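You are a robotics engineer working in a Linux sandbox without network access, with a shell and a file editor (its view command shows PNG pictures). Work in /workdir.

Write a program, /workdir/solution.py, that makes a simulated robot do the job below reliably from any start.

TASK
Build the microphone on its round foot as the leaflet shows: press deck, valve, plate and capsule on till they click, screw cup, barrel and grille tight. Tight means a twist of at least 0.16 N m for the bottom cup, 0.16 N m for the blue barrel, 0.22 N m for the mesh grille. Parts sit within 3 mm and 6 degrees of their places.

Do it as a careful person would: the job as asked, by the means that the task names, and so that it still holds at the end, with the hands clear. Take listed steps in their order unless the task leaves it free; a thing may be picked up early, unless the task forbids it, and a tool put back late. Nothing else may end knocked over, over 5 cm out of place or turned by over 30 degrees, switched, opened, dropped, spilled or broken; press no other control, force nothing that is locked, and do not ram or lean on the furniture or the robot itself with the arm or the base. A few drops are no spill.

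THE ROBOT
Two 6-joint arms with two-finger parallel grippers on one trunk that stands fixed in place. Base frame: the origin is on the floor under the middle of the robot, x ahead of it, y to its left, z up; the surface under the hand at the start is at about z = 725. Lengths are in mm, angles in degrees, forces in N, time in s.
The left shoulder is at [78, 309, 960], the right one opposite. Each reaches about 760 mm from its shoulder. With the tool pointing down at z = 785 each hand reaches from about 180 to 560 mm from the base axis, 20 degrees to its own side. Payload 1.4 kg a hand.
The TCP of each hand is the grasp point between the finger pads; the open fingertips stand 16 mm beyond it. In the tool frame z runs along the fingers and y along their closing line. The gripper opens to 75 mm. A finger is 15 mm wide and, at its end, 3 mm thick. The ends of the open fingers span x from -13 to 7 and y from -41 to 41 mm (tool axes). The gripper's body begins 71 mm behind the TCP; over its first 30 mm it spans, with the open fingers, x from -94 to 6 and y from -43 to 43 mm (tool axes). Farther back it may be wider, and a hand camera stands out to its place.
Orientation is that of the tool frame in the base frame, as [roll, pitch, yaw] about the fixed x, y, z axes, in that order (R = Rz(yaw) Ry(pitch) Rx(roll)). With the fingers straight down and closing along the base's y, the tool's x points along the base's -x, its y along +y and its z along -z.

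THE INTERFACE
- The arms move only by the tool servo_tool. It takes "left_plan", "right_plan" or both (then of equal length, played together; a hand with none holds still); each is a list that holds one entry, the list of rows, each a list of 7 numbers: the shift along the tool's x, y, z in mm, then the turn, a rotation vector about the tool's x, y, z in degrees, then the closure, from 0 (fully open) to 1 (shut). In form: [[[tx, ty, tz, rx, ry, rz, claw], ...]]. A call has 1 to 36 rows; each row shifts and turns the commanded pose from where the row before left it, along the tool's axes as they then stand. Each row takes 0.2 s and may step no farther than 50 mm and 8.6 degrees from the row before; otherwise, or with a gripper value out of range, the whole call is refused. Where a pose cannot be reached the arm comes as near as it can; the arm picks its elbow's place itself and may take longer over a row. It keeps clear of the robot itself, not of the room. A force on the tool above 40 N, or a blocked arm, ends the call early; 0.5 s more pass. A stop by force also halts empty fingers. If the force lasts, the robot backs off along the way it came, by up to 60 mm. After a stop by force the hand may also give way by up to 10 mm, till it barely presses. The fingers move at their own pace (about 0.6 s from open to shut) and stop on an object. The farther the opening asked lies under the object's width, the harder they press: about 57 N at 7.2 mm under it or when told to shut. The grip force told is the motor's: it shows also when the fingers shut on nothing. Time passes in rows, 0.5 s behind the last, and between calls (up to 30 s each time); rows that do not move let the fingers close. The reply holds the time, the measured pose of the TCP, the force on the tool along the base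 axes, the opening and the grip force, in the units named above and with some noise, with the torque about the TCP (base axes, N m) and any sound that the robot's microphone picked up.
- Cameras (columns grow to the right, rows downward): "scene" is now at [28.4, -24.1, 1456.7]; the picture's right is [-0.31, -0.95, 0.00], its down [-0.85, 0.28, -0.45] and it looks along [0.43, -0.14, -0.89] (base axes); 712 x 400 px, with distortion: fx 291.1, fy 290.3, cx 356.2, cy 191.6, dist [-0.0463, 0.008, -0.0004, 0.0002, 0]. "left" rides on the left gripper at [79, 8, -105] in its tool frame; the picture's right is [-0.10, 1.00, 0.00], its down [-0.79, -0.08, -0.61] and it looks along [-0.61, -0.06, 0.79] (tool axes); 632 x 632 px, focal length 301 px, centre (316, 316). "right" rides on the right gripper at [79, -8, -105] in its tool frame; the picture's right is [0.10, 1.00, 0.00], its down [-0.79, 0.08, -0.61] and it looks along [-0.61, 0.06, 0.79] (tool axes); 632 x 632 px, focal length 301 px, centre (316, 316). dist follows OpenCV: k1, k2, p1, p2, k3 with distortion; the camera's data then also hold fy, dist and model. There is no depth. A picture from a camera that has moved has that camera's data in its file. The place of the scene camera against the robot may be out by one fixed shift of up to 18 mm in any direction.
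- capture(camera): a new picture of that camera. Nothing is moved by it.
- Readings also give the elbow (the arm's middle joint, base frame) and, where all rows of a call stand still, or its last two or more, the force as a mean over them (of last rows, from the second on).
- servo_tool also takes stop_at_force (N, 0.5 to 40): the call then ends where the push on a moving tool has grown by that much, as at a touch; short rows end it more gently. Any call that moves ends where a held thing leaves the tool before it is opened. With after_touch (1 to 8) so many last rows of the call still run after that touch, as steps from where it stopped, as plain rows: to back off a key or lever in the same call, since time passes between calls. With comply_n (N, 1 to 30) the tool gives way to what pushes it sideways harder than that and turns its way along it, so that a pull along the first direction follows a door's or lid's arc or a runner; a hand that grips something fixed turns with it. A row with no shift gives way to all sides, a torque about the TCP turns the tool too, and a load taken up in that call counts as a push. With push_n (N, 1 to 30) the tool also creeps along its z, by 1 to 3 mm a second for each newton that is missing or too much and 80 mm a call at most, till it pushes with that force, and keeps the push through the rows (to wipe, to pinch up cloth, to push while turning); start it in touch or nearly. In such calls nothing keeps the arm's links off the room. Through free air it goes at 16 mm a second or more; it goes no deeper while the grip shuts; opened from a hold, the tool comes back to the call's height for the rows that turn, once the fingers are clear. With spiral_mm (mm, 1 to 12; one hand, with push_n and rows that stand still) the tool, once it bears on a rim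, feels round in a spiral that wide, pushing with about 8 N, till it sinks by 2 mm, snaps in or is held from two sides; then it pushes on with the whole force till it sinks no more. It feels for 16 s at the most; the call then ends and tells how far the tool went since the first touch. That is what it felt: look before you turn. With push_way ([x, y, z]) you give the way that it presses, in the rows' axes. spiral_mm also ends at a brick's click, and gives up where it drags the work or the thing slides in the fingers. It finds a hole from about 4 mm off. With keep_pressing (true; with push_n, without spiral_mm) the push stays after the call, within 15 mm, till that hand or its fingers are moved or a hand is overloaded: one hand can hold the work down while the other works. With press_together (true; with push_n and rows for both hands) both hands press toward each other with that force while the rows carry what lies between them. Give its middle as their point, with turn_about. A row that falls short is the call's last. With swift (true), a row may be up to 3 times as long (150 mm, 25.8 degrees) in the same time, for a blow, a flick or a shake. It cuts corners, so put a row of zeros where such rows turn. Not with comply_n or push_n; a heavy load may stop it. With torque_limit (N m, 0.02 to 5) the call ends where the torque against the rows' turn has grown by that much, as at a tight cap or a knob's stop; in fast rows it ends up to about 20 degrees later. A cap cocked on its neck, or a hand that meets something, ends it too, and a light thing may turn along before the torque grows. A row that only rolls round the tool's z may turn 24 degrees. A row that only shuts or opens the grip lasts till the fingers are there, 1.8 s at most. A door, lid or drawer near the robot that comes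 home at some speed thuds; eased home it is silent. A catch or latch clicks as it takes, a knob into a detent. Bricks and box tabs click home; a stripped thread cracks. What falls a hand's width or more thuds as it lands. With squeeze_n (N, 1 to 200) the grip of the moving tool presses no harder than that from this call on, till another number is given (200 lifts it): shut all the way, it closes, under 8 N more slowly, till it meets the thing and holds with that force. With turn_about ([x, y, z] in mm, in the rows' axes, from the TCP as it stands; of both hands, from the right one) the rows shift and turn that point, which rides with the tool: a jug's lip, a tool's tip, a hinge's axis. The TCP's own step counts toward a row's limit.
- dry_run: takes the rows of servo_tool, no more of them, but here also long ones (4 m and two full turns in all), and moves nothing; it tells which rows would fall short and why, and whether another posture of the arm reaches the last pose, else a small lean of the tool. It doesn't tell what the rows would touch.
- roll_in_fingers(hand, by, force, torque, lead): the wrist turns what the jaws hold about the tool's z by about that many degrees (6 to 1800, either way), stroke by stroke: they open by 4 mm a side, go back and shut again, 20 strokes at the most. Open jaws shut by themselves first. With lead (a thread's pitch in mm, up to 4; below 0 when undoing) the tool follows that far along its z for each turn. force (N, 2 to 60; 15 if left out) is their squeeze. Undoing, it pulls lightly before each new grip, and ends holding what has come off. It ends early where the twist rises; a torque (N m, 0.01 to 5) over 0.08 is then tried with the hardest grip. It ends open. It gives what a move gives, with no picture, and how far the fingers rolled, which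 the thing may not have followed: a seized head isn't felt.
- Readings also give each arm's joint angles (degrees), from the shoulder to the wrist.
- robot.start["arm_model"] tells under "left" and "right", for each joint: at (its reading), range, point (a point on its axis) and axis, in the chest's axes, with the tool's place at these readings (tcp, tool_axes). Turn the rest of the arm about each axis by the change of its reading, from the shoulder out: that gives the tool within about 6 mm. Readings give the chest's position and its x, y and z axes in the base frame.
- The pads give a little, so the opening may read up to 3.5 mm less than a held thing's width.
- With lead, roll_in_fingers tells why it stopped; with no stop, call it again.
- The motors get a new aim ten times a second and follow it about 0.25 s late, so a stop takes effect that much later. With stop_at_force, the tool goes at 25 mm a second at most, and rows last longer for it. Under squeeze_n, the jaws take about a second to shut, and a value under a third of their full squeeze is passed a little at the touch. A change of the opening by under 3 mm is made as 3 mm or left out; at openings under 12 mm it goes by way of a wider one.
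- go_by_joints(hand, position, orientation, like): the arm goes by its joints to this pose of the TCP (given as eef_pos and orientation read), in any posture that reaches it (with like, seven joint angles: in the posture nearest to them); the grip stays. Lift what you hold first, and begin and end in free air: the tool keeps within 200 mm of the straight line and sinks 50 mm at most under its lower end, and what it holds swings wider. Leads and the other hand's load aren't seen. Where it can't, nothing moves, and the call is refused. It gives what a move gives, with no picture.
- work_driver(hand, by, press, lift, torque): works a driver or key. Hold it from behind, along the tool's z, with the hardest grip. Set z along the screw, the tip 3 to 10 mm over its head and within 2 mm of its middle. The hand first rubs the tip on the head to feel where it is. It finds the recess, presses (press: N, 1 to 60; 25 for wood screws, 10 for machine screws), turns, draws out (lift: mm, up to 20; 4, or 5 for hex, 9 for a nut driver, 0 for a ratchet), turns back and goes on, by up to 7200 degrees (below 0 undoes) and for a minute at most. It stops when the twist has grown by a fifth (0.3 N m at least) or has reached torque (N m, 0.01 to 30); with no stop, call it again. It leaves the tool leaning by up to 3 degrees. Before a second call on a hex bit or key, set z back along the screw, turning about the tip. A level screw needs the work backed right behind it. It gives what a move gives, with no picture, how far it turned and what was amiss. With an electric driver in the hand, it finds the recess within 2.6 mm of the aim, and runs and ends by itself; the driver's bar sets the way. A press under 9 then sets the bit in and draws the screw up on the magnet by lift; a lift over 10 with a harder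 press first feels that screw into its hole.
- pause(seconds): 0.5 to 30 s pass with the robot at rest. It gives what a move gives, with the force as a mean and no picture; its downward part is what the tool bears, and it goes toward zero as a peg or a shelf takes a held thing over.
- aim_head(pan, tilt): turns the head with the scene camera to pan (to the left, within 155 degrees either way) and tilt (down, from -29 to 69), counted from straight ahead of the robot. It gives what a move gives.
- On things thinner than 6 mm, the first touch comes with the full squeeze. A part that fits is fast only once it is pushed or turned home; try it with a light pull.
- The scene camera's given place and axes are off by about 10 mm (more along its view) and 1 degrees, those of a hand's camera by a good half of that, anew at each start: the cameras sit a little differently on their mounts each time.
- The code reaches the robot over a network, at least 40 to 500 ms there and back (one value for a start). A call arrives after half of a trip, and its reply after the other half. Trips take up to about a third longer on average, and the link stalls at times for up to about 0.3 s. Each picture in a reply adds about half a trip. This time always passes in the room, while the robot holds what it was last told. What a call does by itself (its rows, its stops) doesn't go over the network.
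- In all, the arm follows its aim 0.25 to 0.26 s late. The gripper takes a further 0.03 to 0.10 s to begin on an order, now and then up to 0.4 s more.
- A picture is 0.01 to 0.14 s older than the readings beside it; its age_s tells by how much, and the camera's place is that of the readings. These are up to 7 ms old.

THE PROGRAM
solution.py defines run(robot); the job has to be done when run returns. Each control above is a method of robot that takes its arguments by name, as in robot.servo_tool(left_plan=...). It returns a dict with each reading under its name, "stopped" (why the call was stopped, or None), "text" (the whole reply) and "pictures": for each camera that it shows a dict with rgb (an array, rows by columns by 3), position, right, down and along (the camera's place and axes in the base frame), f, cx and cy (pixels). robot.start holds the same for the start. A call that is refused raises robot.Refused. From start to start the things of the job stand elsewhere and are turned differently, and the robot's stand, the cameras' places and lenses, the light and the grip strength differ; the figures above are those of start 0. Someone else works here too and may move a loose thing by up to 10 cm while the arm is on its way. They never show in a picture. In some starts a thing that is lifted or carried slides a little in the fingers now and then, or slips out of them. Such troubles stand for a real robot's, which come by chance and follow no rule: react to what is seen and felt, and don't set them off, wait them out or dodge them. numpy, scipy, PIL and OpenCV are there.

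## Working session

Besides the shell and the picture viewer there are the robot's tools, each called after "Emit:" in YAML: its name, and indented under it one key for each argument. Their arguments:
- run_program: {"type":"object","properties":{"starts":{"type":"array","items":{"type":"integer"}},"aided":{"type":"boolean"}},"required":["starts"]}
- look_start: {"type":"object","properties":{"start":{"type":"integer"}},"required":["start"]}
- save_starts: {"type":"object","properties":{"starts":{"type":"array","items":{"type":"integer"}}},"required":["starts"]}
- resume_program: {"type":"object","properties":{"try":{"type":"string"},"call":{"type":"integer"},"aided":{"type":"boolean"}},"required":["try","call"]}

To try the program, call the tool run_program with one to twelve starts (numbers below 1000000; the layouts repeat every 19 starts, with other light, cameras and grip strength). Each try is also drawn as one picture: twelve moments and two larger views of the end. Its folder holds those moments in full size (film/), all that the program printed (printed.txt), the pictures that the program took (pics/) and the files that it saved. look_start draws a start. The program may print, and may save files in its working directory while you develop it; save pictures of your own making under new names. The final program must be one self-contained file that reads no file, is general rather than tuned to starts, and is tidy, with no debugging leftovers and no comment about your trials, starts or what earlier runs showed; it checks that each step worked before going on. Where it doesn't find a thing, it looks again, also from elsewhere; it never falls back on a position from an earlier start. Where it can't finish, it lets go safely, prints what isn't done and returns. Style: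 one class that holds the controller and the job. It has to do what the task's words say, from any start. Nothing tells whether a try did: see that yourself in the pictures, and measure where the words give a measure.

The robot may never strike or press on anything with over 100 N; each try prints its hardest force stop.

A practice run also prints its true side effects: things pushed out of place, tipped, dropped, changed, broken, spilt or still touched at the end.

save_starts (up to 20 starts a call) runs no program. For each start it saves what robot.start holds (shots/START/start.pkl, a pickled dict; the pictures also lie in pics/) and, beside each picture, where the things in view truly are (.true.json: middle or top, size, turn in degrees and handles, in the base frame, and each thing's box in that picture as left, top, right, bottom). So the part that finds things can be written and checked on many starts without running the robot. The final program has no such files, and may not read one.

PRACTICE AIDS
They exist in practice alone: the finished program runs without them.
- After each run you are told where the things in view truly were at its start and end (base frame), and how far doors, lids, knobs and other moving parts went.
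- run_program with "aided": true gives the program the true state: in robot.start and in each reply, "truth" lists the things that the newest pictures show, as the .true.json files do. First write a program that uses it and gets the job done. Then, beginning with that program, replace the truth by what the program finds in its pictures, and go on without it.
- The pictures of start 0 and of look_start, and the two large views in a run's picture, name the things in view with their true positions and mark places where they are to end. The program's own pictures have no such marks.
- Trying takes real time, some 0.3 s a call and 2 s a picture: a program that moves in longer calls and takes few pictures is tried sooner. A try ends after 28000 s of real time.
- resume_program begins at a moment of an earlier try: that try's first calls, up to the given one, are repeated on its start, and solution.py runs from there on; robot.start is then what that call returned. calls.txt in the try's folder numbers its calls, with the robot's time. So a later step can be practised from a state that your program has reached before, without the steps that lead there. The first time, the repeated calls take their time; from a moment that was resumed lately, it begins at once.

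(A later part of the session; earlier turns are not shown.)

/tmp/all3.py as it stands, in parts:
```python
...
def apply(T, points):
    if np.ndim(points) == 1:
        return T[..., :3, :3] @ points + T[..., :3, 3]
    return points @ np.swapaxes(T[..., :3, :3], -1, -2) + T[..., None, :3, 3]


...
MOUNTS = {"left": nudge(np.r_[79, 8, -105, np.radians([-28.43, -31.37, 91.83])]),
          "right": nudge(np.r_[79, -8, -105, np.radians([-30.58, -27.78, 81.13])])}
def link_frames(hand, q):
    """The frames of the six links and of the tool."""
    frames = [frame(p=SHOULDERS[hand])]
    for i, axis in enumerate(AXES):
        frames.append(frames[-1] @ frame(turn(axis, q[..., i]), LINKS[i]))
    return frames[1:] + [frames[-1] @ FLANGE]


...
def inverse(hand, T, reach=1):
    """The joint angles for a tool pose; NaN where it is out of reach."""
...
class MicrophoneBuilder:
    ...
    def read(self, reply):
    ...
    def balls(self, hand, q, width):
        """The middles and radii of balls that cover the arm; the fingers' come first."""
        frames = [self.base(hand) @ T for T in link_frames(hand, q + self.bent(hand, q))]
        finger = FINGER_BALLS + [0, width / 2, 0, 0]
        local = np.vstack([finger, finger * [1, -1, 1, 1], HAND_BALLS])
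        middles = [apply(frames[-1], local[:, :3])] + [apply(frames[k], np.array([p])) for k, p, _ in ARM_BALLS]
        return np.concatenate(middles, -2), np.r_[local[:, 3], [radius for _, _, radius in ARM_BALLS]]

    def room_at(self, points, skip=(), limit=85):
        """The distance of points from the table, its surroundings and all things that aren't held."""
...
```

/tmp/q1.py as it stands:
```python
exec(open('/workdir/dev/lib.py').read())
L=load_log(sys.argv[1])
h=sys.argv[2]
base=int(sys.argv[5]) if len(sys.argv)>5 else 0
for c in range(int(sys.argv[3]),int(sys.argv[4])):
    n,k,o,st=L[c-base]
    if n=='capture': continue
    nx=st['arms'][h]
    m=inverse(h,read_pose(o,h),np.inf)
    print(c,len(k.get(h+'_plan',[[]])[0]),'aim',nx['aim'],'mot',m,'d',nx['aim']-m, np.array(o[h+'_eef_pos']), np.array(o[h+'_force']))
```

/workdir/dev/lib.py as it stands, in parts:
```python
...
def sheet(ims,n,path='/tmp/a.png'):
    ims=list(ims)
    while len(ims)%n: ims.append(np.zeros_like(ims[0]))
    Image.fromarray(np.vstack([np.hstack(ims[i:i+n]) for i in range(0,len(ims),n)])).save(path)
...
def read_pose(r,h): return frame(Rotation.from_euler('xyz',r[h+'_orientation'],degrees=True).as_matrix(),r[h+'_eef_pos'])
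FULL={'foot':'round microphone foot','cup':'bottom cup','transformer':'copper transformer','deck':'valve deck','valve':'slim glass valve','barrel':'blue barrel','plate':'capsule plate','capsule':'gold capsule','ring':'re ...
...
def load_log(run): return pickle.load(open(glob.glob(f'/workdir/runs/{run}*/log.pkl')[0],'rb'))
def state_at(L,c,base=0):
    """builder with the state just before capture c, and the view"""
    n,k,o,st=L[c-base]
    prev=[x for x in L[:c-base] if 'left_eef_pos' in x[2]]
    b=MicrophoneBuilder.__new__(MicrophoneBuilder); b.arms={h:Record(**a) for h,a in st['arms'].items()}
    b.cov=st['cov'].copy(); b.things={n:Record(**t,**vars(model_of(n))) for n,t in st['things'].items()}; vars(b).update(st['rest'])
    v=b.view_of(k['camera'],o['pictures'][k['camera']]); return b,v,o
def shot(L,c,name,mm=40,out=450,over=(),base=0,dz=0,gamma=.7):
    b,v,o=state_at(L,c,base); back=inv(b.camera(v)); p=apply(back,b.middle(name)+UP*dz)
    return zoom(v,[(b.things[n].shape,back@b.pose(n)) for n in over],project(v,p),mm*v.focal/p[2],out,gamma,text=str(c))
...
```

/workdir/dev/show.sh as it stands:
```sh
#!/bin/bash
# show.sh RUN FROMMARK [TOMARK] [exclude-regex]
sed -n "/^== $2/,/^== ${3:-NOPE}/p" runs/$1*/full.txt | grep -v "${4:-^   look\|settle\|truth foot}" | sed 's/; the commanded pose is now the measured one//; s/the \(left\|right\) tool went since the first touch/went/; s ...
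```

```bash
cd /workdir; cat > /tmp/v1.py <<'E'
exec(open('/workdir/dev/lib.py').read())
ims=[]
for run,cs in (('020_start42',(310,322,325)),('020_start38',None),('020_start50',None)):
    L=load_log(run)
    if cs is None:
        lo,hi={'020_start38':(263,290),'020_start50':(243,272)}[run]
        w={'020_start38':'left','020_start50':'right'}[run]
        cs=[c for c in range(lo,hi) if L[c][0]=='capture' and L[c][1]['camera']==w][-3:]
    for c in cs:
        ims.append(shot(L,c,'valve',mm=38,out=440,over=('valve','deck') if c==cs[-1] else (),dz=-14))
    del L
sheet(ims,3)
E
OMP_NUM_THREADS=1 python /tmp/v1.py
```

```text
(no output)
```

View /tmp/a.png

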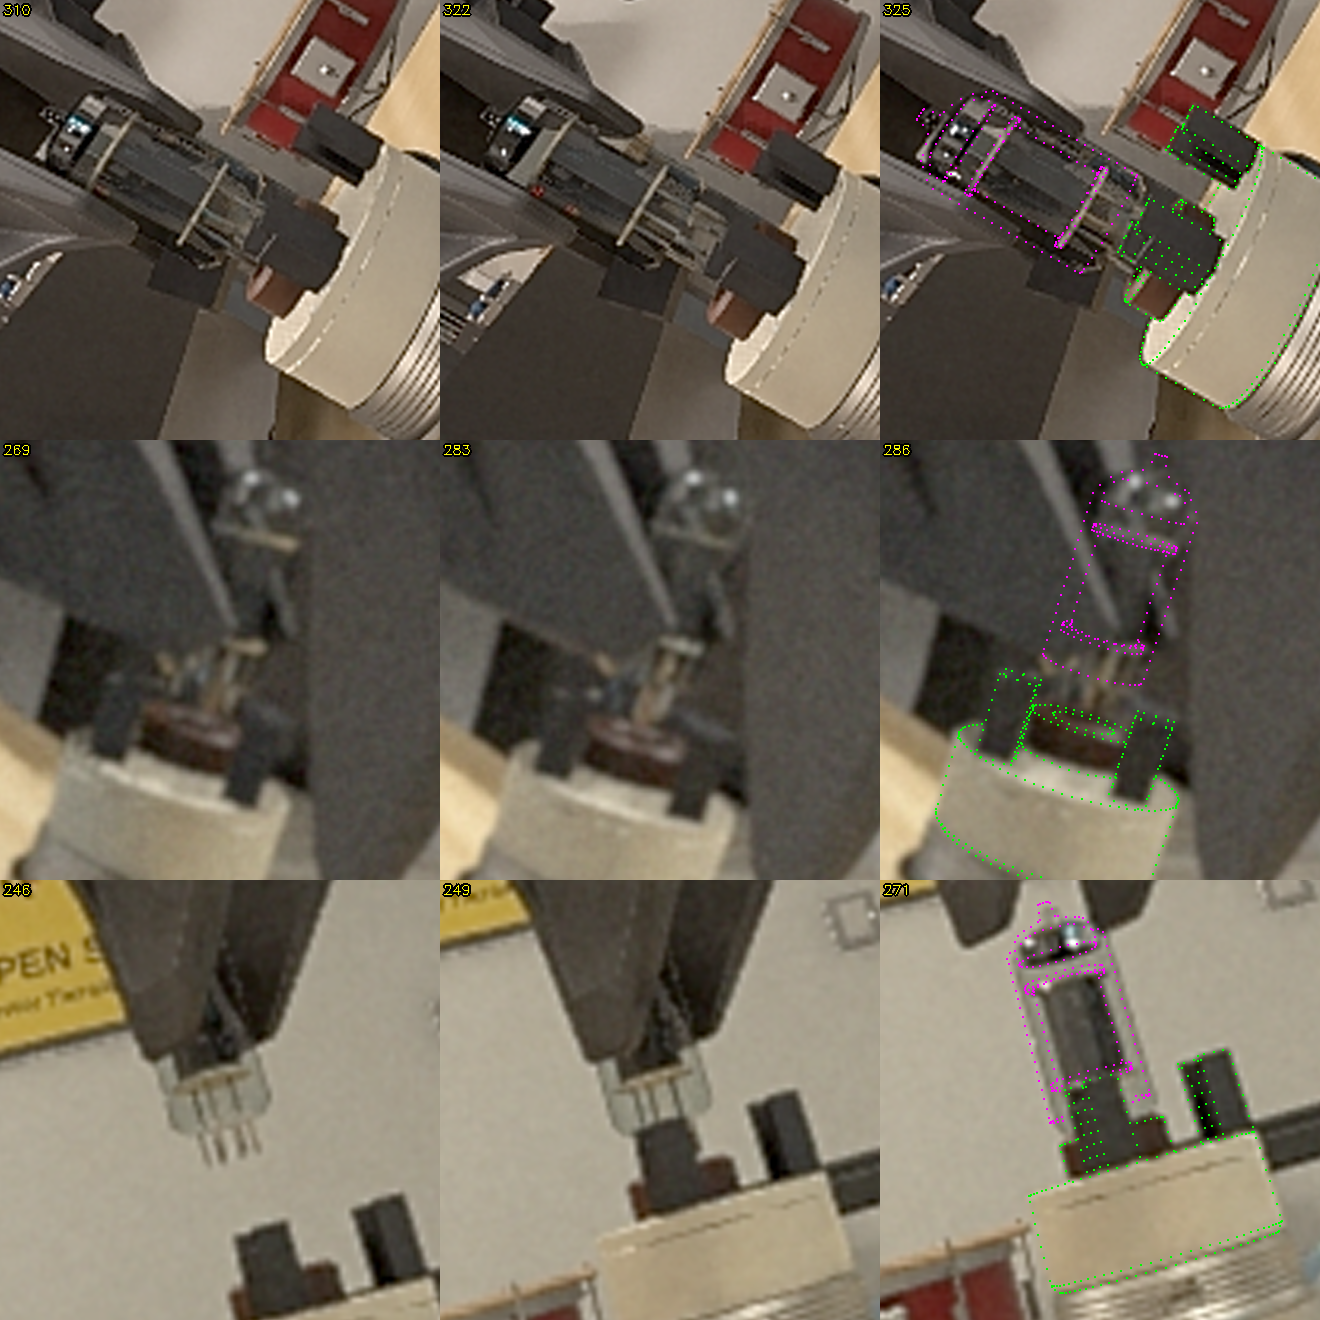

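```bash
cd /workdir; cat > /tmp/q3.py <<'E'
exec(open('/workdir/dev/lib.py').read())
for run in sys.argv[1:]:
    L=load_log(run); print('##',run)
    idx=[c for c,x in enumerate(L) if 'torque' in (x[2].get('stopped') or '')]
    show=sorted({k for c in idx for k in range(c-1,min(c+4,len(L)))})
    for c in show:
        n,k,o,st=L[c]
        if n!='servo_tool': continue
        h='left' if 'left_plan' in k else 'right'
        held=[x[3]['arms'][h]['held'] for x in L[max(1,c-6):c+1] if x[3]['arms'][h]['held']]
        if not held: continue
        T={t['name']:t for t in o.get('truth',[])}
        a,f=T.get(FULL[held[-1]]),T.get(FULL['foot'])
        m=inverse(h,read_pose(o,h),np.inf)
        print(c,held[-1],len(k[h+'_plan'][0]),'w',o[h+'_gripper_width'],'yaw %.1f'%o[h+'_orientation'][2],'J6 %.1f'%m[5],'F',o[h+'_force'],'T',o[h+'_torque'],'part',a and a['yaw'],'foot',f and (f['yaw'],f['centre'][:2]),'rel',a and f and (a['yaw']-f['yaw'])%360,'STOP' if o['stopped'] else '',o.get('heard',''))
    del L
E
python /tmp/q3.py 020_start50 020_start42 020_start38 019_start31 | cut -c1-190
```

```text
## 020_start50
121 cup 2 w 45.8 yaw 171.1 J6 -42.7 F [0.6, -2.7, 8.2] T [0.33, 0.04, -0.03] part -45.0 foot (33.0, [285.0, -24.0]) rel 282.0  
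122 cup 22 w 45.8 yaw 133.6 J6 -9.0 F [0.1, 0.2, 1.0] T [-0.07, 0.03, -0.11] part -81.0 foot (33.0, [285.0, -24.0]) rel 246.0 STOP 
124 cup 1 w 45.8 yaw 133.8 J6 -9.1 F [-0.3, 0.7, 0.3] T [-0.04, -0.05, -0.11] part -81.0 foot (33.0, [285.0, -24.0]) rel 246.0  
125 cup 1 w 58.8 yaw 134.4 J6 -9.7 F [0.9, 0.2, -0.2] T [0.01, 0.0, 0.0] part -81.0 foot (33.0, [285.0, -24.0]) rel 246.0  
129 cup 2 w 45.8 yaw 179.8 J6 -50.9 F [2.7, -2.9, 7.5] T [0.52, 0.22, -0.22] part -81.0 foot (33.0, [285.0, -24.0]) rel 246.0  
130 cup 22 w 45.8 yaw 176.1 J6 -47.6 F [3.2, -2.9, 2.1] T [-0.15, 0.03, -0.27] part -83.0 foot (30.0, [286.0, -24.0]) rel 247.0 STOP 
132 cup 1 w 45.5 yaw 176.2 J6 -47.6 F [3.2, -2.2, 0.8] T [-0.02, 0.08, -0.33] part -83.0 foot (30.0, [286.0, -24.0]) rel 247.0  
133 cup 1 w 58.5 yaw 178.3 J6 -49.8 F [1.9, -2.8, 0.2] T [0.02, 0.06, -0.02] part -83.0 foot (30.0, [286.0, -24.0]) rel 247.0  
486 barrel 2 w 46.0 yaw 170.4 J6 -40.1 F [1.6, -2.3, 8.2] T [0.31, 0.01, -0.06] part 20.0 foot (30.0, [286.0, -24.0]) rel 350.0  
487 barrel 22 w 45.8 yaw 131.3 J6 -6.3 F [-0.1, -1.0, 1.3] T [0.02, 0.03, -0.01] part -17.0 foot (30.0, [286.0, -24.0]) rel 313.0 STOP 
489 barrel 1 w 45.8 yaw 131.4 J6 -6.4 F [0.5, 0.7, -0.3] T [0.03, 0.02, 0.0] part -17.0 foot (30.0, [286.0, -24.0]) rel 313.0  
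490 barrel 1 w 58.8 yaw 131.4 J6 -6.4 F [3.0, -2.8, 1.0] T [0.03, -0.03, 0.01] part -17.0 foot (30.0, [286.0, -24.0]) rel 313.0  
493 barrel 2 w 45.8 yaw 176.2 J6 -45.4 F [2.3, -1.0, 8.2] T [0.37, 0.03, -0.12] part -17.0 foot (30.0, [286.0, -24.0]) rel 313.0  
494 barrel 22 w 45.8 yaw 174.4 J6 -43.9 F [5.3, -4.4, 4.6] T [0.39, 0.29, -0.15] part -17.0 foot (30.0, [286.0, -24.0]) rel 313.0 STOP 
496 barrel 1 w 45.8 yaw 174.6 J6 -44.1 F [4.1, -3.6, 1.5] T [0.34, 0.24, -0.19] part -17.0 foot (30.0, [286.0, -24.0]) rel 313.0  
497 barrel 1 w 58.8 yaw 175.0 J6 -44.4 F [3.0, -3.0, 0.5] T [0.04, 0.02, -0.05] part -17.0 foot (30.0, [286.0, -24.0]) rel 313.0  
764 grille 2 w 46.0 yaw -15.1 J6 -107.7 F [-0.6, 0.5, 5.8] T [-0.02, 0.0, -0.04] part 115.0 foot (30.0, [286.0, -24.0]) rel 85.0  
765 grille 23 w 45.8 yaw -76.9 J6 -47.6 F [1.1, 1.9, 2.6] T [0.19, -0.23, -0.36] part 53.0 foot (16.0, [288.0, -26.0]) rel 37.0 STOP 
767 grille 1 w 45.8 yaw -75.4 J6 -48.9 F [-0.3, 0.0, 0.6] T [0.19, -0.29, -0.35] part 55.0 foot (16.0, [288.0, -26.0]) rel 39.0  
768 grille 1 w 58.8 yaw -73.3 J6 -50.9 F [0.9, 0.5, 1.1] T [-0.01, 0.0, -0.05] part 55.0 foot (16.0, [288.0, -26.0]) rel 39.0  
## 020_start42
163 cup 2 w 45.9 yaw -119.9 J6 -109.4 F [0.1, 1.0, 7.2] T [-0.02, 0.0, -0.05] part -172.0 foot (-171.0, [283.0, -30.0]) rel 359.0  
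164 cup 23 w 45.9 yaw -157.0 J6 -72.2 F [0.6, 0.1, 1.3] T [-0.14, -0.07, -0.06] part 150.0 foot (-172.0, [283.0, -30.0]) rel 322.0 STOP 
166 cup 1 w 45.9 yaw -156.9 J6 -72.3 F [-0.1, 0.0, 0.0] T [-0.11, 0.05, -0.09] part 150.0 foot (-172.0, [283.0, -30.0]) rel 322.0  
167 cup 1 w 58.8 yaw -156.3 J6 -72.9 F [0.3, -0.2, -0.4] T [-0.04, 0.01, -0.03] part 150.0 foot (-172.0, [283.0, -30.0]) rel 322.0  
171 cup 2 w 46.2 yaw -118.1 J6 -111.4 F [0.6, 0.0, 8.4] T [-0.02, 0.11, -0.08] part 150.0 foot (-172.0, [283.0, -30.0]) rel 322.0  
172 cup 23 w 46.2 yaw -128.0 J6 -100.6 F [1.3, -1.2, 2.2] T [-0.36, -0.3, -0.37] part 146.0 foot (-177.0, [286.0, -28.0]) rel 323.0 STOP 
174 cup 1 w 46.2 yaw -127.0 J6 -101.6 F [1.3, -0.2, 0.0] T [-0.31, -0.28, -0.31] part 147.0 foot (-177.0, [286.0, -28.0]) rel 324.0  
175 cup 1 w 59.1 yaw -124.5 J6 -104.1 F [2.4, -2.6, -0.2] T [0.02, -0.04, -0.01] part 147.0 foot (-177.0, [286.0, -28.0]) rel 324.0  
## 020_start38
158 cup 2 w 46.2 yaw 178.0 J6 -49.0 F [0.3, -0.2, 6.3] T [-0.03, 0.03, -0.09] part -49.0 foot (125.0, [290.0, -24.0]) rel 186.0  
159 cup 22 w 46.2 yaw 137.1 J6 -11.6 F [0.0, 1.1, 1.1] T [-0.17, 0.06, -0.34] part -89.0 foot (121.0, [289.0, -24.0]) rel 150.0 STOP 
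161 cup 1 w 46.2 yaw 137.3 J6 -11.7 F [0.2, 1.6, 0.2] T [-0.22, 0.13, -0.35] part -89.0 foot (121.0, [289.0, -24.0]) rel 150.0  
162 cup 1 w 59.4 yaw 139.2 J6 -13.6 F [0.9, -0.5, -0.7] T [0.03, -0.01, -0.07] part -89.0 foot (121.0, [289.0, -24.0]) rel 150.0  
165 cup 2 w 46.2 yaw -172.9 J6 -57.5 F [2.3, -1.2, 9.1] T [0.32, 0.03, -0.36] part -89.0 foot (121.0, [289.0, -24.0]) rel 150.0  
166 cup 22 w 46.2 yaw 178.1 J6 -48.9 F [4.5, -3.1, 2.6] T [-0.11, 0.11, -0.36] part -98.0 foot (111.0, [292.0, -24.0]) rel 151.0 STOP 
168 cup 1 w 46.2 yaw 179.8 J6 -50.4 F [2.8, 0.0, 1.6] T [-0.51, -0.02, -0.33] part -96.0 foot (111.0, [292.0, -24.0]) rel 153.0  
169 cup 1 w 59.1 yaw -178.1 J6 -52.5 F [0.9, -3.0, 0.6] T [0.01, 0.03, -0.04] part -96.0 foot (112.0, [292.0, -24.0]) rel 152.0  
## 019_start31
119 cup 3 w 46.2 yaw 168.8 J6 -40.4 F [-4.2, 3.8, 6.7] T [-0.33, -0.11, 0.1] part -147.0 foot (44.0, [285.0, -23.0]) rel 169.0  
120 cup 23 w 46.2 yaw 22.8 J6 95.3 F [-0.4, 0.9, -0.1] T [0.59, 0.26, -0.03] part 67.0 foot (44.0, [285.0, -23.0]) rel 23.0 STOP 
121 cup 1 w 46.2 yaw 24.1 J6 94.1 F [0.4, 2.0, -0.3] T [0.42, 0.17, -0.08] part 68.0 foot (44.0, [285.0, -23.0]) rel 24.0  
122 cup 1 w 59.2 yaw 24.5 J6 93.7 F [-1.4, 2.3, 0.6] T [-0.02, 0.01, -0.04] part 68.0 foot (44.0, [285.0, -23.0]) rel 24.0  
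123 cup 1 w 59.2 yaw 24.5 J6 93.7 F [-0.7, 1.8, 0.3] T [-0.05, 0.02, 0.0] part 68.0 foot (44.0, [285.0, -23.0]) rel 24.0  
```

```bash
cd /workdir; W=135 dev/show.sh 020_start50 card_done barrel_in '^   look\|truth foot' | head -50;  W=135 dev/show.sh 020_start50 barrel_done capsule_done '^   look\|truth foot\|settle' | head -90
```

```text
== card_done call 335 t 659.4
 plan barrel 2.2s left rank 0 slant -68 steep 22 open 69 cost 23 -> up 230,340
 settle l 2 calls miss 2.88 -> 0.82 [0.5 0.27 0.84] t 679.5
 settle l 1 calls miss 2.10 -> 1.06 [-0.43 -0.93 -0.39] t 682.7
 grip l (0, 200) 46.5 59.9 t 684.4
 settle l 2 calls miss 3.56 -> 1.06 [-0.19 0.91 0.73] t 697.6
 ! 354 servo_tool 701.9 {'the left forearm leant on something, up to 5 N': ''}
 grip l (63,) 62.5 0.0 t 701.9
 plan barrel 0.9s left rank 0 slant 0 steep 0 open 61 cost 24 fit
 ! 359 servo_tool 713.3 {'row5': 'the force on the tool passed its limit at 40 N (the readings are from after the stop)'}
 SLIDE barrel [4.7 1.35 1.17] [-1.71 2.69 -0. ]
 settle l 1 calls miss 3.22 -> 2.01 [-1.54 0.03 -1.86] t 718.2
 settle l 2 calls miss 8.05 -> 1.07 [-0.69 -0. 1.16] t 722.9
 grip l (0, 200) 46.5 60.3 t 724.6
 truth barrel [233.0, 345.0, 834.0] yaw -69.0 tilt 2 [779.0, 889.0] {} | est [229.66 340.43 833.9 ] tilt 2.7
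== barrel_held call 368 t 726.9
 watch right True 0.3s dist 269 slope 2 bearing 82 q [ 1.08 4.38 63.32 2.63 63.52 -54.46]
 settle l 3 calls miss 1.72 -> 0.68 [ 0.65 0.04 -0.25] t 746.3
 settle l 1 calls miss 10.18 -> 10.21 [ 3.48 -4.49 -13.1 ] t 754.8
 rel dipped barrel [-3.2 -5.2 38.06] tilt [0.7 0.95] t 756.8 F [-2.1 2.9 7. ] [-0.03, -0.14, 0.01] w 46.2
 settle l 0 calls miss 10.04 -> 10.04 [ 3.52 -4.18 -13.24] t 762.4
 rel dipped barrel [-2.61 -6.58 38.39] tilt [0.52 1.33] t 766.5 F [-3.6 3.7 6.9] [-0.05, -0.2, 0.04] w 46.2
 SLIDE barrel [-0.08 1.19 -0.52] [-0.16 -1.91 0.04]
 settle l 1 calls miss 9.22 -> 8.56 [ 2.65 -2.77 -13.73] t 775.3
 rel dipped barrel [-2.3 -6.43 38.15] tilt [0.08 1.2 ] t 777.3 F [-3.4 3.4 6.2] [-0.04, -0.22, 0.01] w 46.2
 SLIDE barrel [-0.56 -0.17 0.11] [ 0.39 -2.18 0.05]
 settle l 1 calls miss 9.52 -> 8.73 [ 3.7 -2.19 -13.5 ] t 787.4
 rel dipped barrel [-1.35 -3.42 38.37] tilt [0.09 0.69] t 789.4 F [-2.4 2.4 6.3] [-0.03, -0.18, 0.0] w 46.2
 settle l 1 calls miss 7.74 -> 7.72 [ 2.1 -2.62 -12.67] t 798.8
 rel dipped barrel [-0.91 -5.56 38.33] tilt [-0.04 0.79] t 800.8 F [-1.9 3.2 7.1] [-0.07, -0.22, 0.0] w 46.2
 SLIDE barrel [-0.08 1.5 -0.53] [-0.36 -1.81 -0.01]
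 settle l 2 calls miss 6.61 -> 5.06 [ 0.72 0.16 -13.49] t 811.4
 rel dipped barrel [-2.2 -2.27 21.56] tilt [0.57 1.38] t 813.4 F [-0.7 0.7 0. ] [0.01, -0.01, 0.03] w 46.2
 rel entered barrel [-1.45 0.51 15.43] tilt [0.58 0.06] t 815.3 F [ 4.3 -4.1 -0.8] [-0.01, 0.03, -0.03] w 46.2
== barrel_in call 427 t 815.3
== barrel_done call 500 t 975.5
 plan plate 0.7s right rank 0 slant 0 steep 0 open 61 cost 18 fit
 grip r (0, 200) 37.2 59.8 t 998.3
 truth plate [483.0, -162.0, 797.0] yaw -177.0 tilt 1 [785.0, 809.0] {} | est [ 482.61 -168.02 797.76] tilt 1.2
== plate_held call 513 t 1000.6
 watch left True 0.3s dist 204 slope 11 bearing -77 q [-15.96 40.3 34.86 24.6 -72.57 -34.13]
 rel dipped plate [-0.05 -0.27 0.74] tilt [3.06 0.37] t 1024.6 F [-2.1 -3. 4.1] [0.09, -0.08, -0.01] w 37.2
 rel entered plate [ 0.69 -0.37 0.02] tilt [0.99 0.09] t 1026.4 F [2.9 4.1 5.4] [0.02, 0.01, 0.03] w 37.2
== plate_in call 526 t 1026.4
 rel pre-wiggle plate [ 0.56 -0.48 -0.52] tilt [1.34 0.16] t 1030.1 F [-2.8 -2.6 10.9] [0.14, -0.03, 0.01] w 37.2
 rel wiggled plate [ 0.39 -0.37 -0.68] tilt [1.93 0.21] t 1034.5 F [ 0.2 0.6 10.4] [0.14, -0.07, 0.07] w 37.2
 rel lean 10 plate [ 0.65 -0.31 -1.34] tilt [2.42 0.27] t 1035.7 F [-1.9 -2.2 16.2] [0.15, -0.09, 0.03] w 37.2
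 rel lean 14 plate [ 0.61 -0.28 -1.71] tilt [3.09 0.37] t 1036.7 F [-2.4 -0.9 20.4] [0.15, -0.14, 0.01] w 37.2
 rel lean 18 plate [ 0.43 -0.29 -2.2 ] tilt [4.06 0.5 ] t 1037.7 F [-1.7 -0.8 26.1] [0.19, -0.15, 0.05] w 37.2
 rel lean 22 plate [-0.02 -0.37 -4.36] tilt [4.84 0.6 ] t 1038.9 F [-0.9 -1.9 29. ] [0.19, -0.14, 0.05] w 37.2
 rel lean 26 plate [-1.27 -0.57 -7.12] tilt [5.81 0.74] t 1040.0 F [-1.8 -1.8 31.6] [0.15, -0.14, 0.09] w 37.2
 rel lean 30 plate [-1.36 -0.57 -7.66] tilt [6.4 0.82] t 1041.0 F [-2.8 -2.2 35.9] [0.21, -0.17, 0.04] w 37.2
 ! 536 servo_tool 1042.3 {'row1': 'the arm was blocked'}
 rel lean 34 plate [-0.02 -0.29 -1.29] tilt [6.25 0.78] t 1042.3 F [0.4 1. 7.9] [0.04, -0.11, 0.0] w 37.2
 grip r (50.8,) 51.0 0.1 t 1044.7
 rel left plate [-0.49 -0.33 1.53] tilt [ 1.66 -0.08] t 1046.7
 truth plate [286.0, -24.0, 898.0] yaw -145.0 tilt 0 [886.0, 909.0] {} | est [282.92 -30.36 898.82] tilt 1.7
== plate_left call 541 t 1046.7
Trouble: the plate isn't home.
TROUBLE 541 RuntimeError("the plate isn't home") confirm:1689 < confirm:1971 < mount:1711 < persist:1830
== trouble541 call 541 t 1046.7
 grip l (0, 200) 37.2 60.0 t 1069.3
 rel lean 10 plate [ 0.74 0.67 -0.07] tilt [ 1.14 -0.86] t 1070.8 F [ 0.6 -1.3 11.9] [-0.04, 0.06, -0.05] w 37.2
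 rel lean 14 plate [ 0.34 1.7 -0.77] tilt [ 1.13 -1.16] t 1071.8 F [ 0.7 -0.2 15.6] [-0.07, 0.02, -0.03] w 37.2
 rel lean 18 plate [ 0.33 2.69 -1.88] tilt [ 1.04 -1.38] t 1072.8 F [ 1. -1.2 20.2] [0.04, 0.12, -0.06] w 37.2
 ! 555 servo_tool 1073.8 {'heard': 'snap'}
 rel lean 22 plate [ 0.41 4.2 -4.51] tilt [ 1.02 -1.81] t 1073.8 F [-0.3 0.2 21.9] [-0.1, 0.03, -0.01] w 37.2
 grip l (50.8,) 51.2 0.0 t 1076.6
 rel left plate [0.28 0.03 0.15] tilt [ 0.71 -1.37] t 1078.6
 truth plate [286.0, -24.0, 897.0] yaw -145.0 tilt 0 [885.0, 908.0] {} | est [283.52 -29.74 897.4 ] tilt 1.2
== plate_left call 560 t 1078.6
== plate_done call 560 t 1078.6
 plan capsule 0.2s right rank 0 slant -82 steep 41 open 52 cost 33 fit
 grip r (0, 200) 28.5 59.8 t 1107.2
 truth capsule [416.0, 36.0, 795.0] yaw -96.0 tilt 122 [776.0, 814.0] {} | est [414.38 30.4 795.13] tilt 122.1
== capsule_held call 574 t 1109.4
 watch left True 0.3s dist 163 slope 29 bearing -11 q [ -63.47 -25.39 66.45 -9.28 35.04 -102.96]
 rel dipped capsule [-0.42 0.41 6.46] tilt [ 0.52 -0.06] t 1133.8 F [0.2 0.6 0.9] [-0.01, 0.0, 0.01] w 28.5
 rel entered capsule [0.54 0.39 1.83] tilt [-0.15 0.03] t 1135.9 F [0.7 1. 2.8] [-0.01, -0.01, 0.0] w 28.5
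== capsule_in call 585 t 1135.9
 rel pre-wiggle capsule [0. 0.32 0.88] tilt [0.42 0.47] t 1139.1 F [1.5 0.9 5.7] [-0.01, -0.01, -0.01] w 28.5
 rel wiggled capsule [0.29 0.28 0.22] tilt [0.67 0.65] t 1143.6 F [3.1 1.1 5.3] [0.0, -0.07, -0.02] w 28.5
 grip r (41.8,) 41.5 0.1 t 1146.8
 rel left capsule [0.06 0.44 1.95] tilt [0.23 0.19] t 1148.8
 truth capsule [286.0, -24.0, 922.0] yaw -158.0 tilt 0 [902.0, 942.0] {} | est [283.62 -29.8 922.28] tilt 0.4
 grip r (0, 200) 28.5 60.5 t 1168.4
 rel lean 10 capsule [0.55 0.69 0.71] tilt [-0.03 0.13] t 1169.6 F [ 1.6 1.1 14.3] [-0.05, 0.0, 0.01] w 28.5
 rel lean 14 capsule [0.74 1.46 0.16] tilt [-0.04 -0.08] t 1170.7 F [ 0.5 0.4 16.7] [-0.04, 0.01, 0.01] w 28.5
 ! 604 servo_tool 1171.8 {'heard': 'snap'}
 rel lean 18 capsule [ 1.29 1.93 -1.52] tilt [-0.11 -0.18] t 1171.8 F [ 0.5 -1.1 21.2] [0.0, 0.04, 0.04] w 28.5
 rel lean 22 capsule [ 2.63 2.7 -3.88] tilt [-0.49 -0.39] t 1172.8 F [ 0.2 -1.5 23.3] [-0.03, 0.08, -0.01] w 28.5
 grip r (41.8,) 41.5 0.0 t 1175.6
 rel left capsule [ 0.05 0.34 -0.71] tilt [-0.21 0.13] t 1177.6
 truth capsule [286.0, -24.0, 920.0] yaw -158.0 tilt 0 [900.0, 940.0] {} | est [283.82 -29.67 919.57] tilt 0.3
== capsule_left call 610 t 1177.6
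== capsule_done call 610 t 1177.6
```

```bash
cd /workdir; python /tmp/q1.py 020_start50 right 527 538 | cut -c1-4,60-200; python /tmp/q1.py 020_start50 left 551 557 | cut -c1-4,60-200;  python /tmp/q1.py 020_start50 right 601 607| cut -c1-4,60-200; python /tmp/q1.py 020_start50 left 262 268| cut -c1-4,60-200; python /tmp/q1.py 020_start50 right 282 288| cut -c1-4,60-200; grep -h -B3 "snap" runs/019*/full.txt runs/020*/full.txt runs/017*/full.txt | grep -A1 "lean.* deck" | cut -c1-130
```

```text
527   32.77 -11.35  71.31   0.79  -2.38] d [ 0.16 -2.82  2.78 -2.34 -0.03  0.11] [291.3 -27.4 910.4] [3.1 3.4 5.3]
528   33.3  -11.79  71.72   0.67  -2.39] d [-0.09  1.52  1.8  -1.72  0.11 -0.01] [291.1 -27.3 909.2] [-2.8 -2.6 10.9]
529 3  33.94 -12.65  72.54   0.84  -2.37] d [-0.02  0.87  2.66 -2.53 -0.07 -0.04] [291.1 -27.2 909.1] [ 0.2  0.6 10.4]
530  49.67  34.59 -13.41  73.16   0.82  -2.32] d [-0.04  2.86  2.91 -4.16 -0.02 -0.09] [291.2 -26.7 908.5] [-1.9 -2.2 16.2]
531  49.71  35.37 -14.43  74.09   0.8   -2.28] d [-0.04  3.69  3.69 -6.07 -0.03 -0.1 ] [291.2 -26.4 908.2] [-2.4 -0.9 20.4]
532  49.73  36.48 -15.87  75.42   0.76  -2.26] d [-0.02  4.34  4.6  -8.27 -0.04 -0.1 ] [291.3 -26.2 907.8] [-1.7 -0.8 26.1]
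533  49.71  37.36 -16.59  76.07   0.83  -2.28] d [ 0.03  5.54  4.34 -9.7  -0.16 -0.08] [291.2 -26.3 905.7] [-0.9 -1.9 29. ]
534  49.71  38.28 -17.2   76.75   0.79  -2.27] d [ -0.01   6.46   4.67 -11.91  -0.07  -0.13] [290.7 -27.  903. ] [-1.8 -1.8 31.6]
535  49.74  38.98 -18.05  77.51   0.77  -2.24] d [ -0.03   7.64   5.31 -14.48  -0.11  -0.17] [290.7 -26.8 902.5] [-2.8 -2.2 35.9]
536  49.73  38.92 -19.55  78.87   0.86  -2.35] d [  0.01   9.34   6.39 -17.43  -0.24  -0.05] [291.5 -25.7 909.2] [0.4 1.  7.9]
537  49.76  38.87 -19.72  79.29   0.84  -2.41] d [-0.04 -0.23  0.17 -0.42  0.02  0.06] [290.8 -26.3 910.6] [-0.8  0.5  4.4]
551 -48.97  26.95  -3.13  64.23  -1.64 -91.83] d [ 0.72  1.19  0.82 -0.67 -1.67  0.84] [284.2 -31.9 912.5] [-0.3 -0.1  2. ]
552 -49.3   27.12  -3.05  64.29  -1.25 -91.94] d [0.33 3.55 2.57 0.55 2.49 0.2 ] [282.7 -31.9 910.7] [ 0.6 -1.3 11.9]
553 -49.38  27.23  -3.06  64.49  -1.25 -92.01] d [0.08 4.69 3.4  0.57 3.98 0.18] [281.7 -31.6 910. ] [ 0.7 -0.2 15.6]
554 -49.43  27.27  -2.88  64.46  -1.16 -92.05] d [0.05 5.83 3.92 0.88 5.01 0.16] [281.1 -31.  908.8] [ 1.  -1.2 20.2]
555 -49.42  27.49  -2.58  64.35  -1.17 -92.13] d [-0.01  6.72  4.52  1.03  6.22  0.2 ] [280.4 -30.1 906.1] [-0.3  0.2 21.9]
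556 -49.4   27.11  -3.24  64.29  -1.23 -92.14] d [-0.02  0.1   0.66  0.06  0.06  0.01] [282.9 -33.1 911.6] [ 1.1 -0.5  1.8]
601  43.61  16.35   6.54  68.47   0.65 107.9 ] d [ 0.38  0.8   0.98 -0.71  0.61 -0.48] [284.1 -26.1 933.2] [ 0.9 -0.4  3.2]
602  43.58  16.41   6.67  68.4    0.27 107.88] d [ 0.03  3.18  2.5   0.48 -2.13  0.08] [284.7 -27.3 932. ] [ 1.6  1.1 14.3]
603  43.59  16.39   6.76  68.4    0.08 107.99] d [-0.01  4.21  3.27  0.54 -3.27 -0.02] [284.8 -27.9 931.6] [ 0.5  0.4 16.7]
604  43.57  16.43   7.11  68.14   0.02 107.87] d [ 0.02  5.08  3.74  0.91 -4.3   0.24] [284.5 -28.6 929.8] [ 0.5 -1.1 21.2]
605  43.55  16.62   7.36  68.13  -0.05 107.96] d [ 0.02  5.86  4.55  0.73 -5.25  0.06] [283.8 -29.7 927.5] [ 0.2 -1.5 23.3]
606  43.46  16.33   6.83  68.07   0.4  107.96] d [ 0.08  0.01  0.53  0.06 -0.45  0.  ] [285.5 -27.  931.9] [1.2 1.4 3.5]
262 [-55.75  41.09 -10.01  57.51  -1.08  -0.65] d [ 0.01  3.3   1.65 -1.31  0.22  0.05] [280.  -29.6 842.6] [ 0.6  0.3 11.7]
263 -55.7   41.11  -9.99  57.47  -1.09  -0.6 ] d [-0.05  3.86  2.22 -2.22  0.25  0.  ] [280.3 -29.4 842.4] [ 1.9 -2.6 13.9]
264 -55.72  41.21 -10.08  57.56  -0.98  -0.72] d [ 0.02  4.85  2.91 -3.25  0.24  0.19] [280.3 -29.3 842.1] [ 1.8 -2.8 18.7]
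265 -55.71  41.24  -9.9   57.34  -0.98  -0.71] d [-0.01  5.99  3.21 -3.88  0.42  0.07] [280.3 -29.1 841.1] [ 1.8 -2.5 21.5]
266 -55.65  41.38  -9.68  57.39  -1.09  -0.65] d [-0.06  6.96  3.74 -5.08  0.62  0.04] [279.5 -27.6 839.5] [ 1.3 -2.1 26.2]
267 -55.68  40.9  -10.1   57.69  -1.08  -0.58] d [ 0.04  0.2   0.42 -0.3  -0.01 -0.06] [280.5 -29.4 844.3] [-0.7 -0.3  4.7]
282 35.33 -1.23 57.11  0.87 -6.64] d [ 0.22 -2.08  0.69 -0.43 -0.15  0.42] [286.6 -19.7 848.3] [4.4 2.9 0.8]
283 35.55 -1.13 56.99  0.84 -6.72] d [ 0.08  3.33  2.04 -2.77  0.13  0.03] [286.8 -20.5 846.6] [-1.6 -0.4 13.6]
284 35.58 -1.08 56.9   0.74 -6.66] d [-0.06  4.49  2.6  -3.96  0.26 -0.13] [286.7 -20.4 846.2] [-1.  -1.4 18. ]
285 35.68 -1.11 56.93  0.73 -6.64] d [-0.03  5.38  3.23 -5.23  0.25 -0.1 ] [286.5 -20.4 845.7] [ 1.2  1.  22.7]
286 35.9  -1.36 57.15  0.71 -6.68] d [-0.06  6.24  3.96 -6.66  0.32 -0.06] [286.3 -20.2 845.4] [-2.3 -1.  26.5]
287 35.66 -1.51 57.35  0.73 -6.73] d [ 0.06 -0.04  0.15 -0.2  -0.02  0.06] [286.9 -20.  847.5] [-1.4 -0.5  3.3]
   rel lean 10 deck [-0.56  0.48 -2.54] tilt [0.73 0.02] t 441.9 F [-0.4  1.4 17.3] [-0.02, 0.05, 0.04] w 37.8
   ! 210 servo_tool 442.8 {'heard': 'snap'}
--
   rel lean 10 deck [ 0.38 -0.01 -0.18] tilt [-1.47  0.24] t 525.8 F [-3.5  3.5 16.1] [-0.11, -0.19, 0.01] w 37.6
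   rel lean 13 deck [ 0.41 -0.04 -0.54] tilt [-2.13  0.44] t 526.6 F [-3.   2.7 19.2] [-0.21, -0.2, 0.03] w 37.6
   ! 297 servo_tool 527.4 {'heard': 'snap'}
--
   rel lean 10 deck [ 0.58 -1.66  0.75] tilt [-0.87  1.24] t 512.4 F [-2.3  2.5 15.9] [0.02, -0.07, -0.02] w 37.1
   rel lean 13 deck [ 0.71 -2.    0.12] tilt [-1.03  1.7 ] t 513.6 F [-3.1  2.8 19.4] [0.08, -0.12, 0.01] w 37.1
   ! 209 servo_tool 514.8 {'heard': 'snap'}
--
   rel lean 10 deck [-1.14  0.52 -0.65] tilt [ 0.25 -0.12] t 548.3 F [-0.3  1.  12.8] [0.13, 0.04, 0.0] w 37.3
   rel lean 14 deck [-1.48  0.36 -1.94] tilt [ 0.37 -0.14] t 549.6 F [-0.6  1.1 15.9] [0.11, 0.06, -0.01] w 37.3
   ! 244 servo_tool 550.7 {'heard': 'snap'}
--
   rel lean 10 deck [ 0.24 -0.88 -0.11] tilt [0.06 0.06] t 550.9 F [ 1.1 -0.8 14.1] [0.02, 0.0, 0.02] w 37.2
   rel lean 14 deck [ 0.23 -0.89 -0.41] tilt [0.07 0.09] t 552.5 F [ 1.5 -3.2 19.4] [0.02, 0.02, 0.07] w 37.2
   rel lean 18 deck [ 0.18 -1.01 -0.73] tilt [0.08 0.11] t 553.5 F [ 0.2 -1.8 21.6] [0.06, -0.02, 0.0] w 37.2
   ! 266 servo_tool 554.5 {'heard': 'snap'}
--
   rel lean 10 deck [ 0.46 -2.17 -0.44] tilt [-0.11  0.23] t 464.5 F [ 1.4 -1.  13.4] [0.14, 0.05, 0.02] w 37.2
   rel lean 14 deck [ 0.53 -2.51 -1.33] tilt [-0.14  0.35] t 465.5 F [ 1.6 -2.5 18.8] [0.12, 0.04, 0.03] w 37.2
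   rel lean 18 deck [ 0.59 -2.76 -2.11] tilt [-0.16  0.42] t 466.6 F [ 0.8 -2.4 20.9] [0.08, 0.02, 0.0] w 37.2
   ! 226 servo_tool 467.6 {'heard': 'snap'}grep: runs/017*/full.txt: No such file or directory
```

```bash
cd /workdir; cat > /tmp/q4.py <<'E'
exec(open('/workdir/dev/lib.py').read())
L=load_log('020_start50')
h='left'
for c in range(349,362):
    n,k,o,st=L[c]
    if n=='capture': continue
    m=inverse(h,read_pose(o,h),np.inf); F=link_frames(h,m)
    print(c,n,len(k.get(h+'_plan',[[]])[0]),'q',m,'tcp',o[h+'_eef_pos'],'F',o[h+'_force'],'elbow',F[2][:3,3],'wrist',F[3][:3,3],F[4][:3,3], 'cam',apply(F[6],MOUNTS[h][:3,3]), [x[:60] for x in o if 'leant' in x or 'row' in x])
b,v,o=state_at(L,360) if L[360][0]=='capture' else state_at(L,361)
for c in (353,354,359):
    m=inverse(h,read_pose(L[c][2],h),np.inf); M,r=b.balls(h,m,62); d=b.room_at(M,('barrel',),200)-r; k=np.argsort(d)[:3]; print(c,[(i,M[i],r[i],d[i].round(1)) for i in k], len(r))
ims=[L[c][2]['pictures'][L[c][1]['camera']]['rgb'][::-1,::-1] for c in range(354,363) if L[c][0]=='capture'][:3]
sheet(ims,3)
E
python /tmp/q4.py | cut -c1-330
```

```text
350 servo_tool 6 q [-28.17  57.44  28.91  63.23  37.87  18.29] tcp [225.4, 339.6, 797.8] F [-0.9, 2.2, 1.6] elbow [ 273.78  185.51 1102.08] wrist [340.3  149.88 861.4 ] [284.04 180.01 823.93] cam [252.81 280.8  912.35] []
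351 servo_tool 3 q [-27.76  57.55  28.83  63.28  37.98  18.37] tcp [225.5, 340.9, 797.7] F [-1.7, 0.0, 0.2] elbow [ 274.83  186.92 1101.65] wrist [341.5  151.82 860.93] [284.98 181.57 823.55] cam [253.43 282.11 912.13] []
352 servo_tool 3 q [-27.75  57.49  28.87  64.43  38.06  18.3 ] tcp [224.5, 341.6, 801.8] F [-1.2, 0.1, 0.0] elbow [ 274.74  187.03 1101.87] wrist [341.47 151.92 861.16] [284.31 181.99 825.06] cam [254.24 281.64 915.16] []
353 servo_tool 7 q [-27.61  59.49  27.95  63.73  38.42  18.56] tcp [225.4, 342.5, 794.2] F [-1.3, 0.3, 3.7] elbow [ 279.26  185.33 1094.05] wrist [342.09 152.48 851.97] [284.64 182.52 816.29] cam [255.78 281.91 907.06] []
354 servo_tool 1 q [-27.75  59.41  27.85  63.97  38.3   18.47] tcp [225.6, 341.7, 794.8] F [-0.9, 0.9, 0.2] elbow [ 278.82  184.89 1094.36] wrist [342.25 151.52 852.51] [284.84 181.72 816.89] cam [255.98 281.11 907.66] ['the left forearm leant on something, up to 5 N']
355 servo_tool 7 q [-27.55  48.97  32.05  69.42  38.56  18.71] tcp [225.0, 343.3, 840.6] F [-0.2, -1.3, -2.8] elbow [ 254.31  198.64 1133.29] wrist [340.75 153.55 900.66] [283.68 183.32 864.15] cam [254.19 283.29 954.08] []
357 servo_tool 15 q [  1.81 -13.63  55.05  46.52  -0.43  70.29] tcp [233.7, 345.7, 858.5] F [3.1, -0.9, 0.4] elbow [  17.82  298.66 1216.57] wrist [ 241.13  305.74 1099.48] [ 243.79  305.82 1025.53] cam [208.38 422.79 962.16] []
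359 servo_tool 6 q [ 1.2  -9.   58.79 39.31  0.44 70.01] tcp [230.5, 346.2, 832.2] F [1.3, -0.7, -0.1] elbow [  38.69  299.55 1220.75] wrist [ 242.64  303.83 1072.39] [243.81 303.86 998.4 ] cam [207.75 421.91 937.46] ['stopped in row 5 (left hand)']
361 servo_tool 7 q [ 2.84 -0.17 57.69 34.22 -2.69 71.62] tcp [238.3, 342.8, 808.0] F [-0.5, -0.7, 1.6] elbow [  79.21  300.95 1224.  ] wrist [ 261.17  309.98 1049.54] [258.93 309.87 975.58] cam [220.01 424.33 909.73] []
353 [(np.int64(67), array([318.95, 164.08, 768.95]), np.float64(42.0), np.float64(2.0)), (np.int64(18), array([299.56, 278.06, 748.27]), np.float64(12.0), np.float64(11.3)), (np.int64(40), array([218.82, 248.46, 748.82]), np.float64(12.0), np.float64(11.8))] 68
354 [(np.int64(67), array([319.07, 163.23, 769.52]), np.float64(42.0), np.float64(2.5)), (np.int64(18), array([299.76, 277.26, 748.88]), np.float64(12.0), np.float64(11.9)), (np.int64(40), array([219.02, 247.66, 749.42]), np.float64(12.0), np.float64(12.4))] 68
359 [(np.int64(43), array([190.45, 320.58, 890.52]), np.float64(12.0), np.float64(0.4)), (np.int64(39), array([191.93, 324.65, 872.54]), np.float64(9.0), np.float64(4.9)), (np.int64(42), array([199.03, 297.99, 890.14]), np.float64(12.0), np.float64(9.0))] 68
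```

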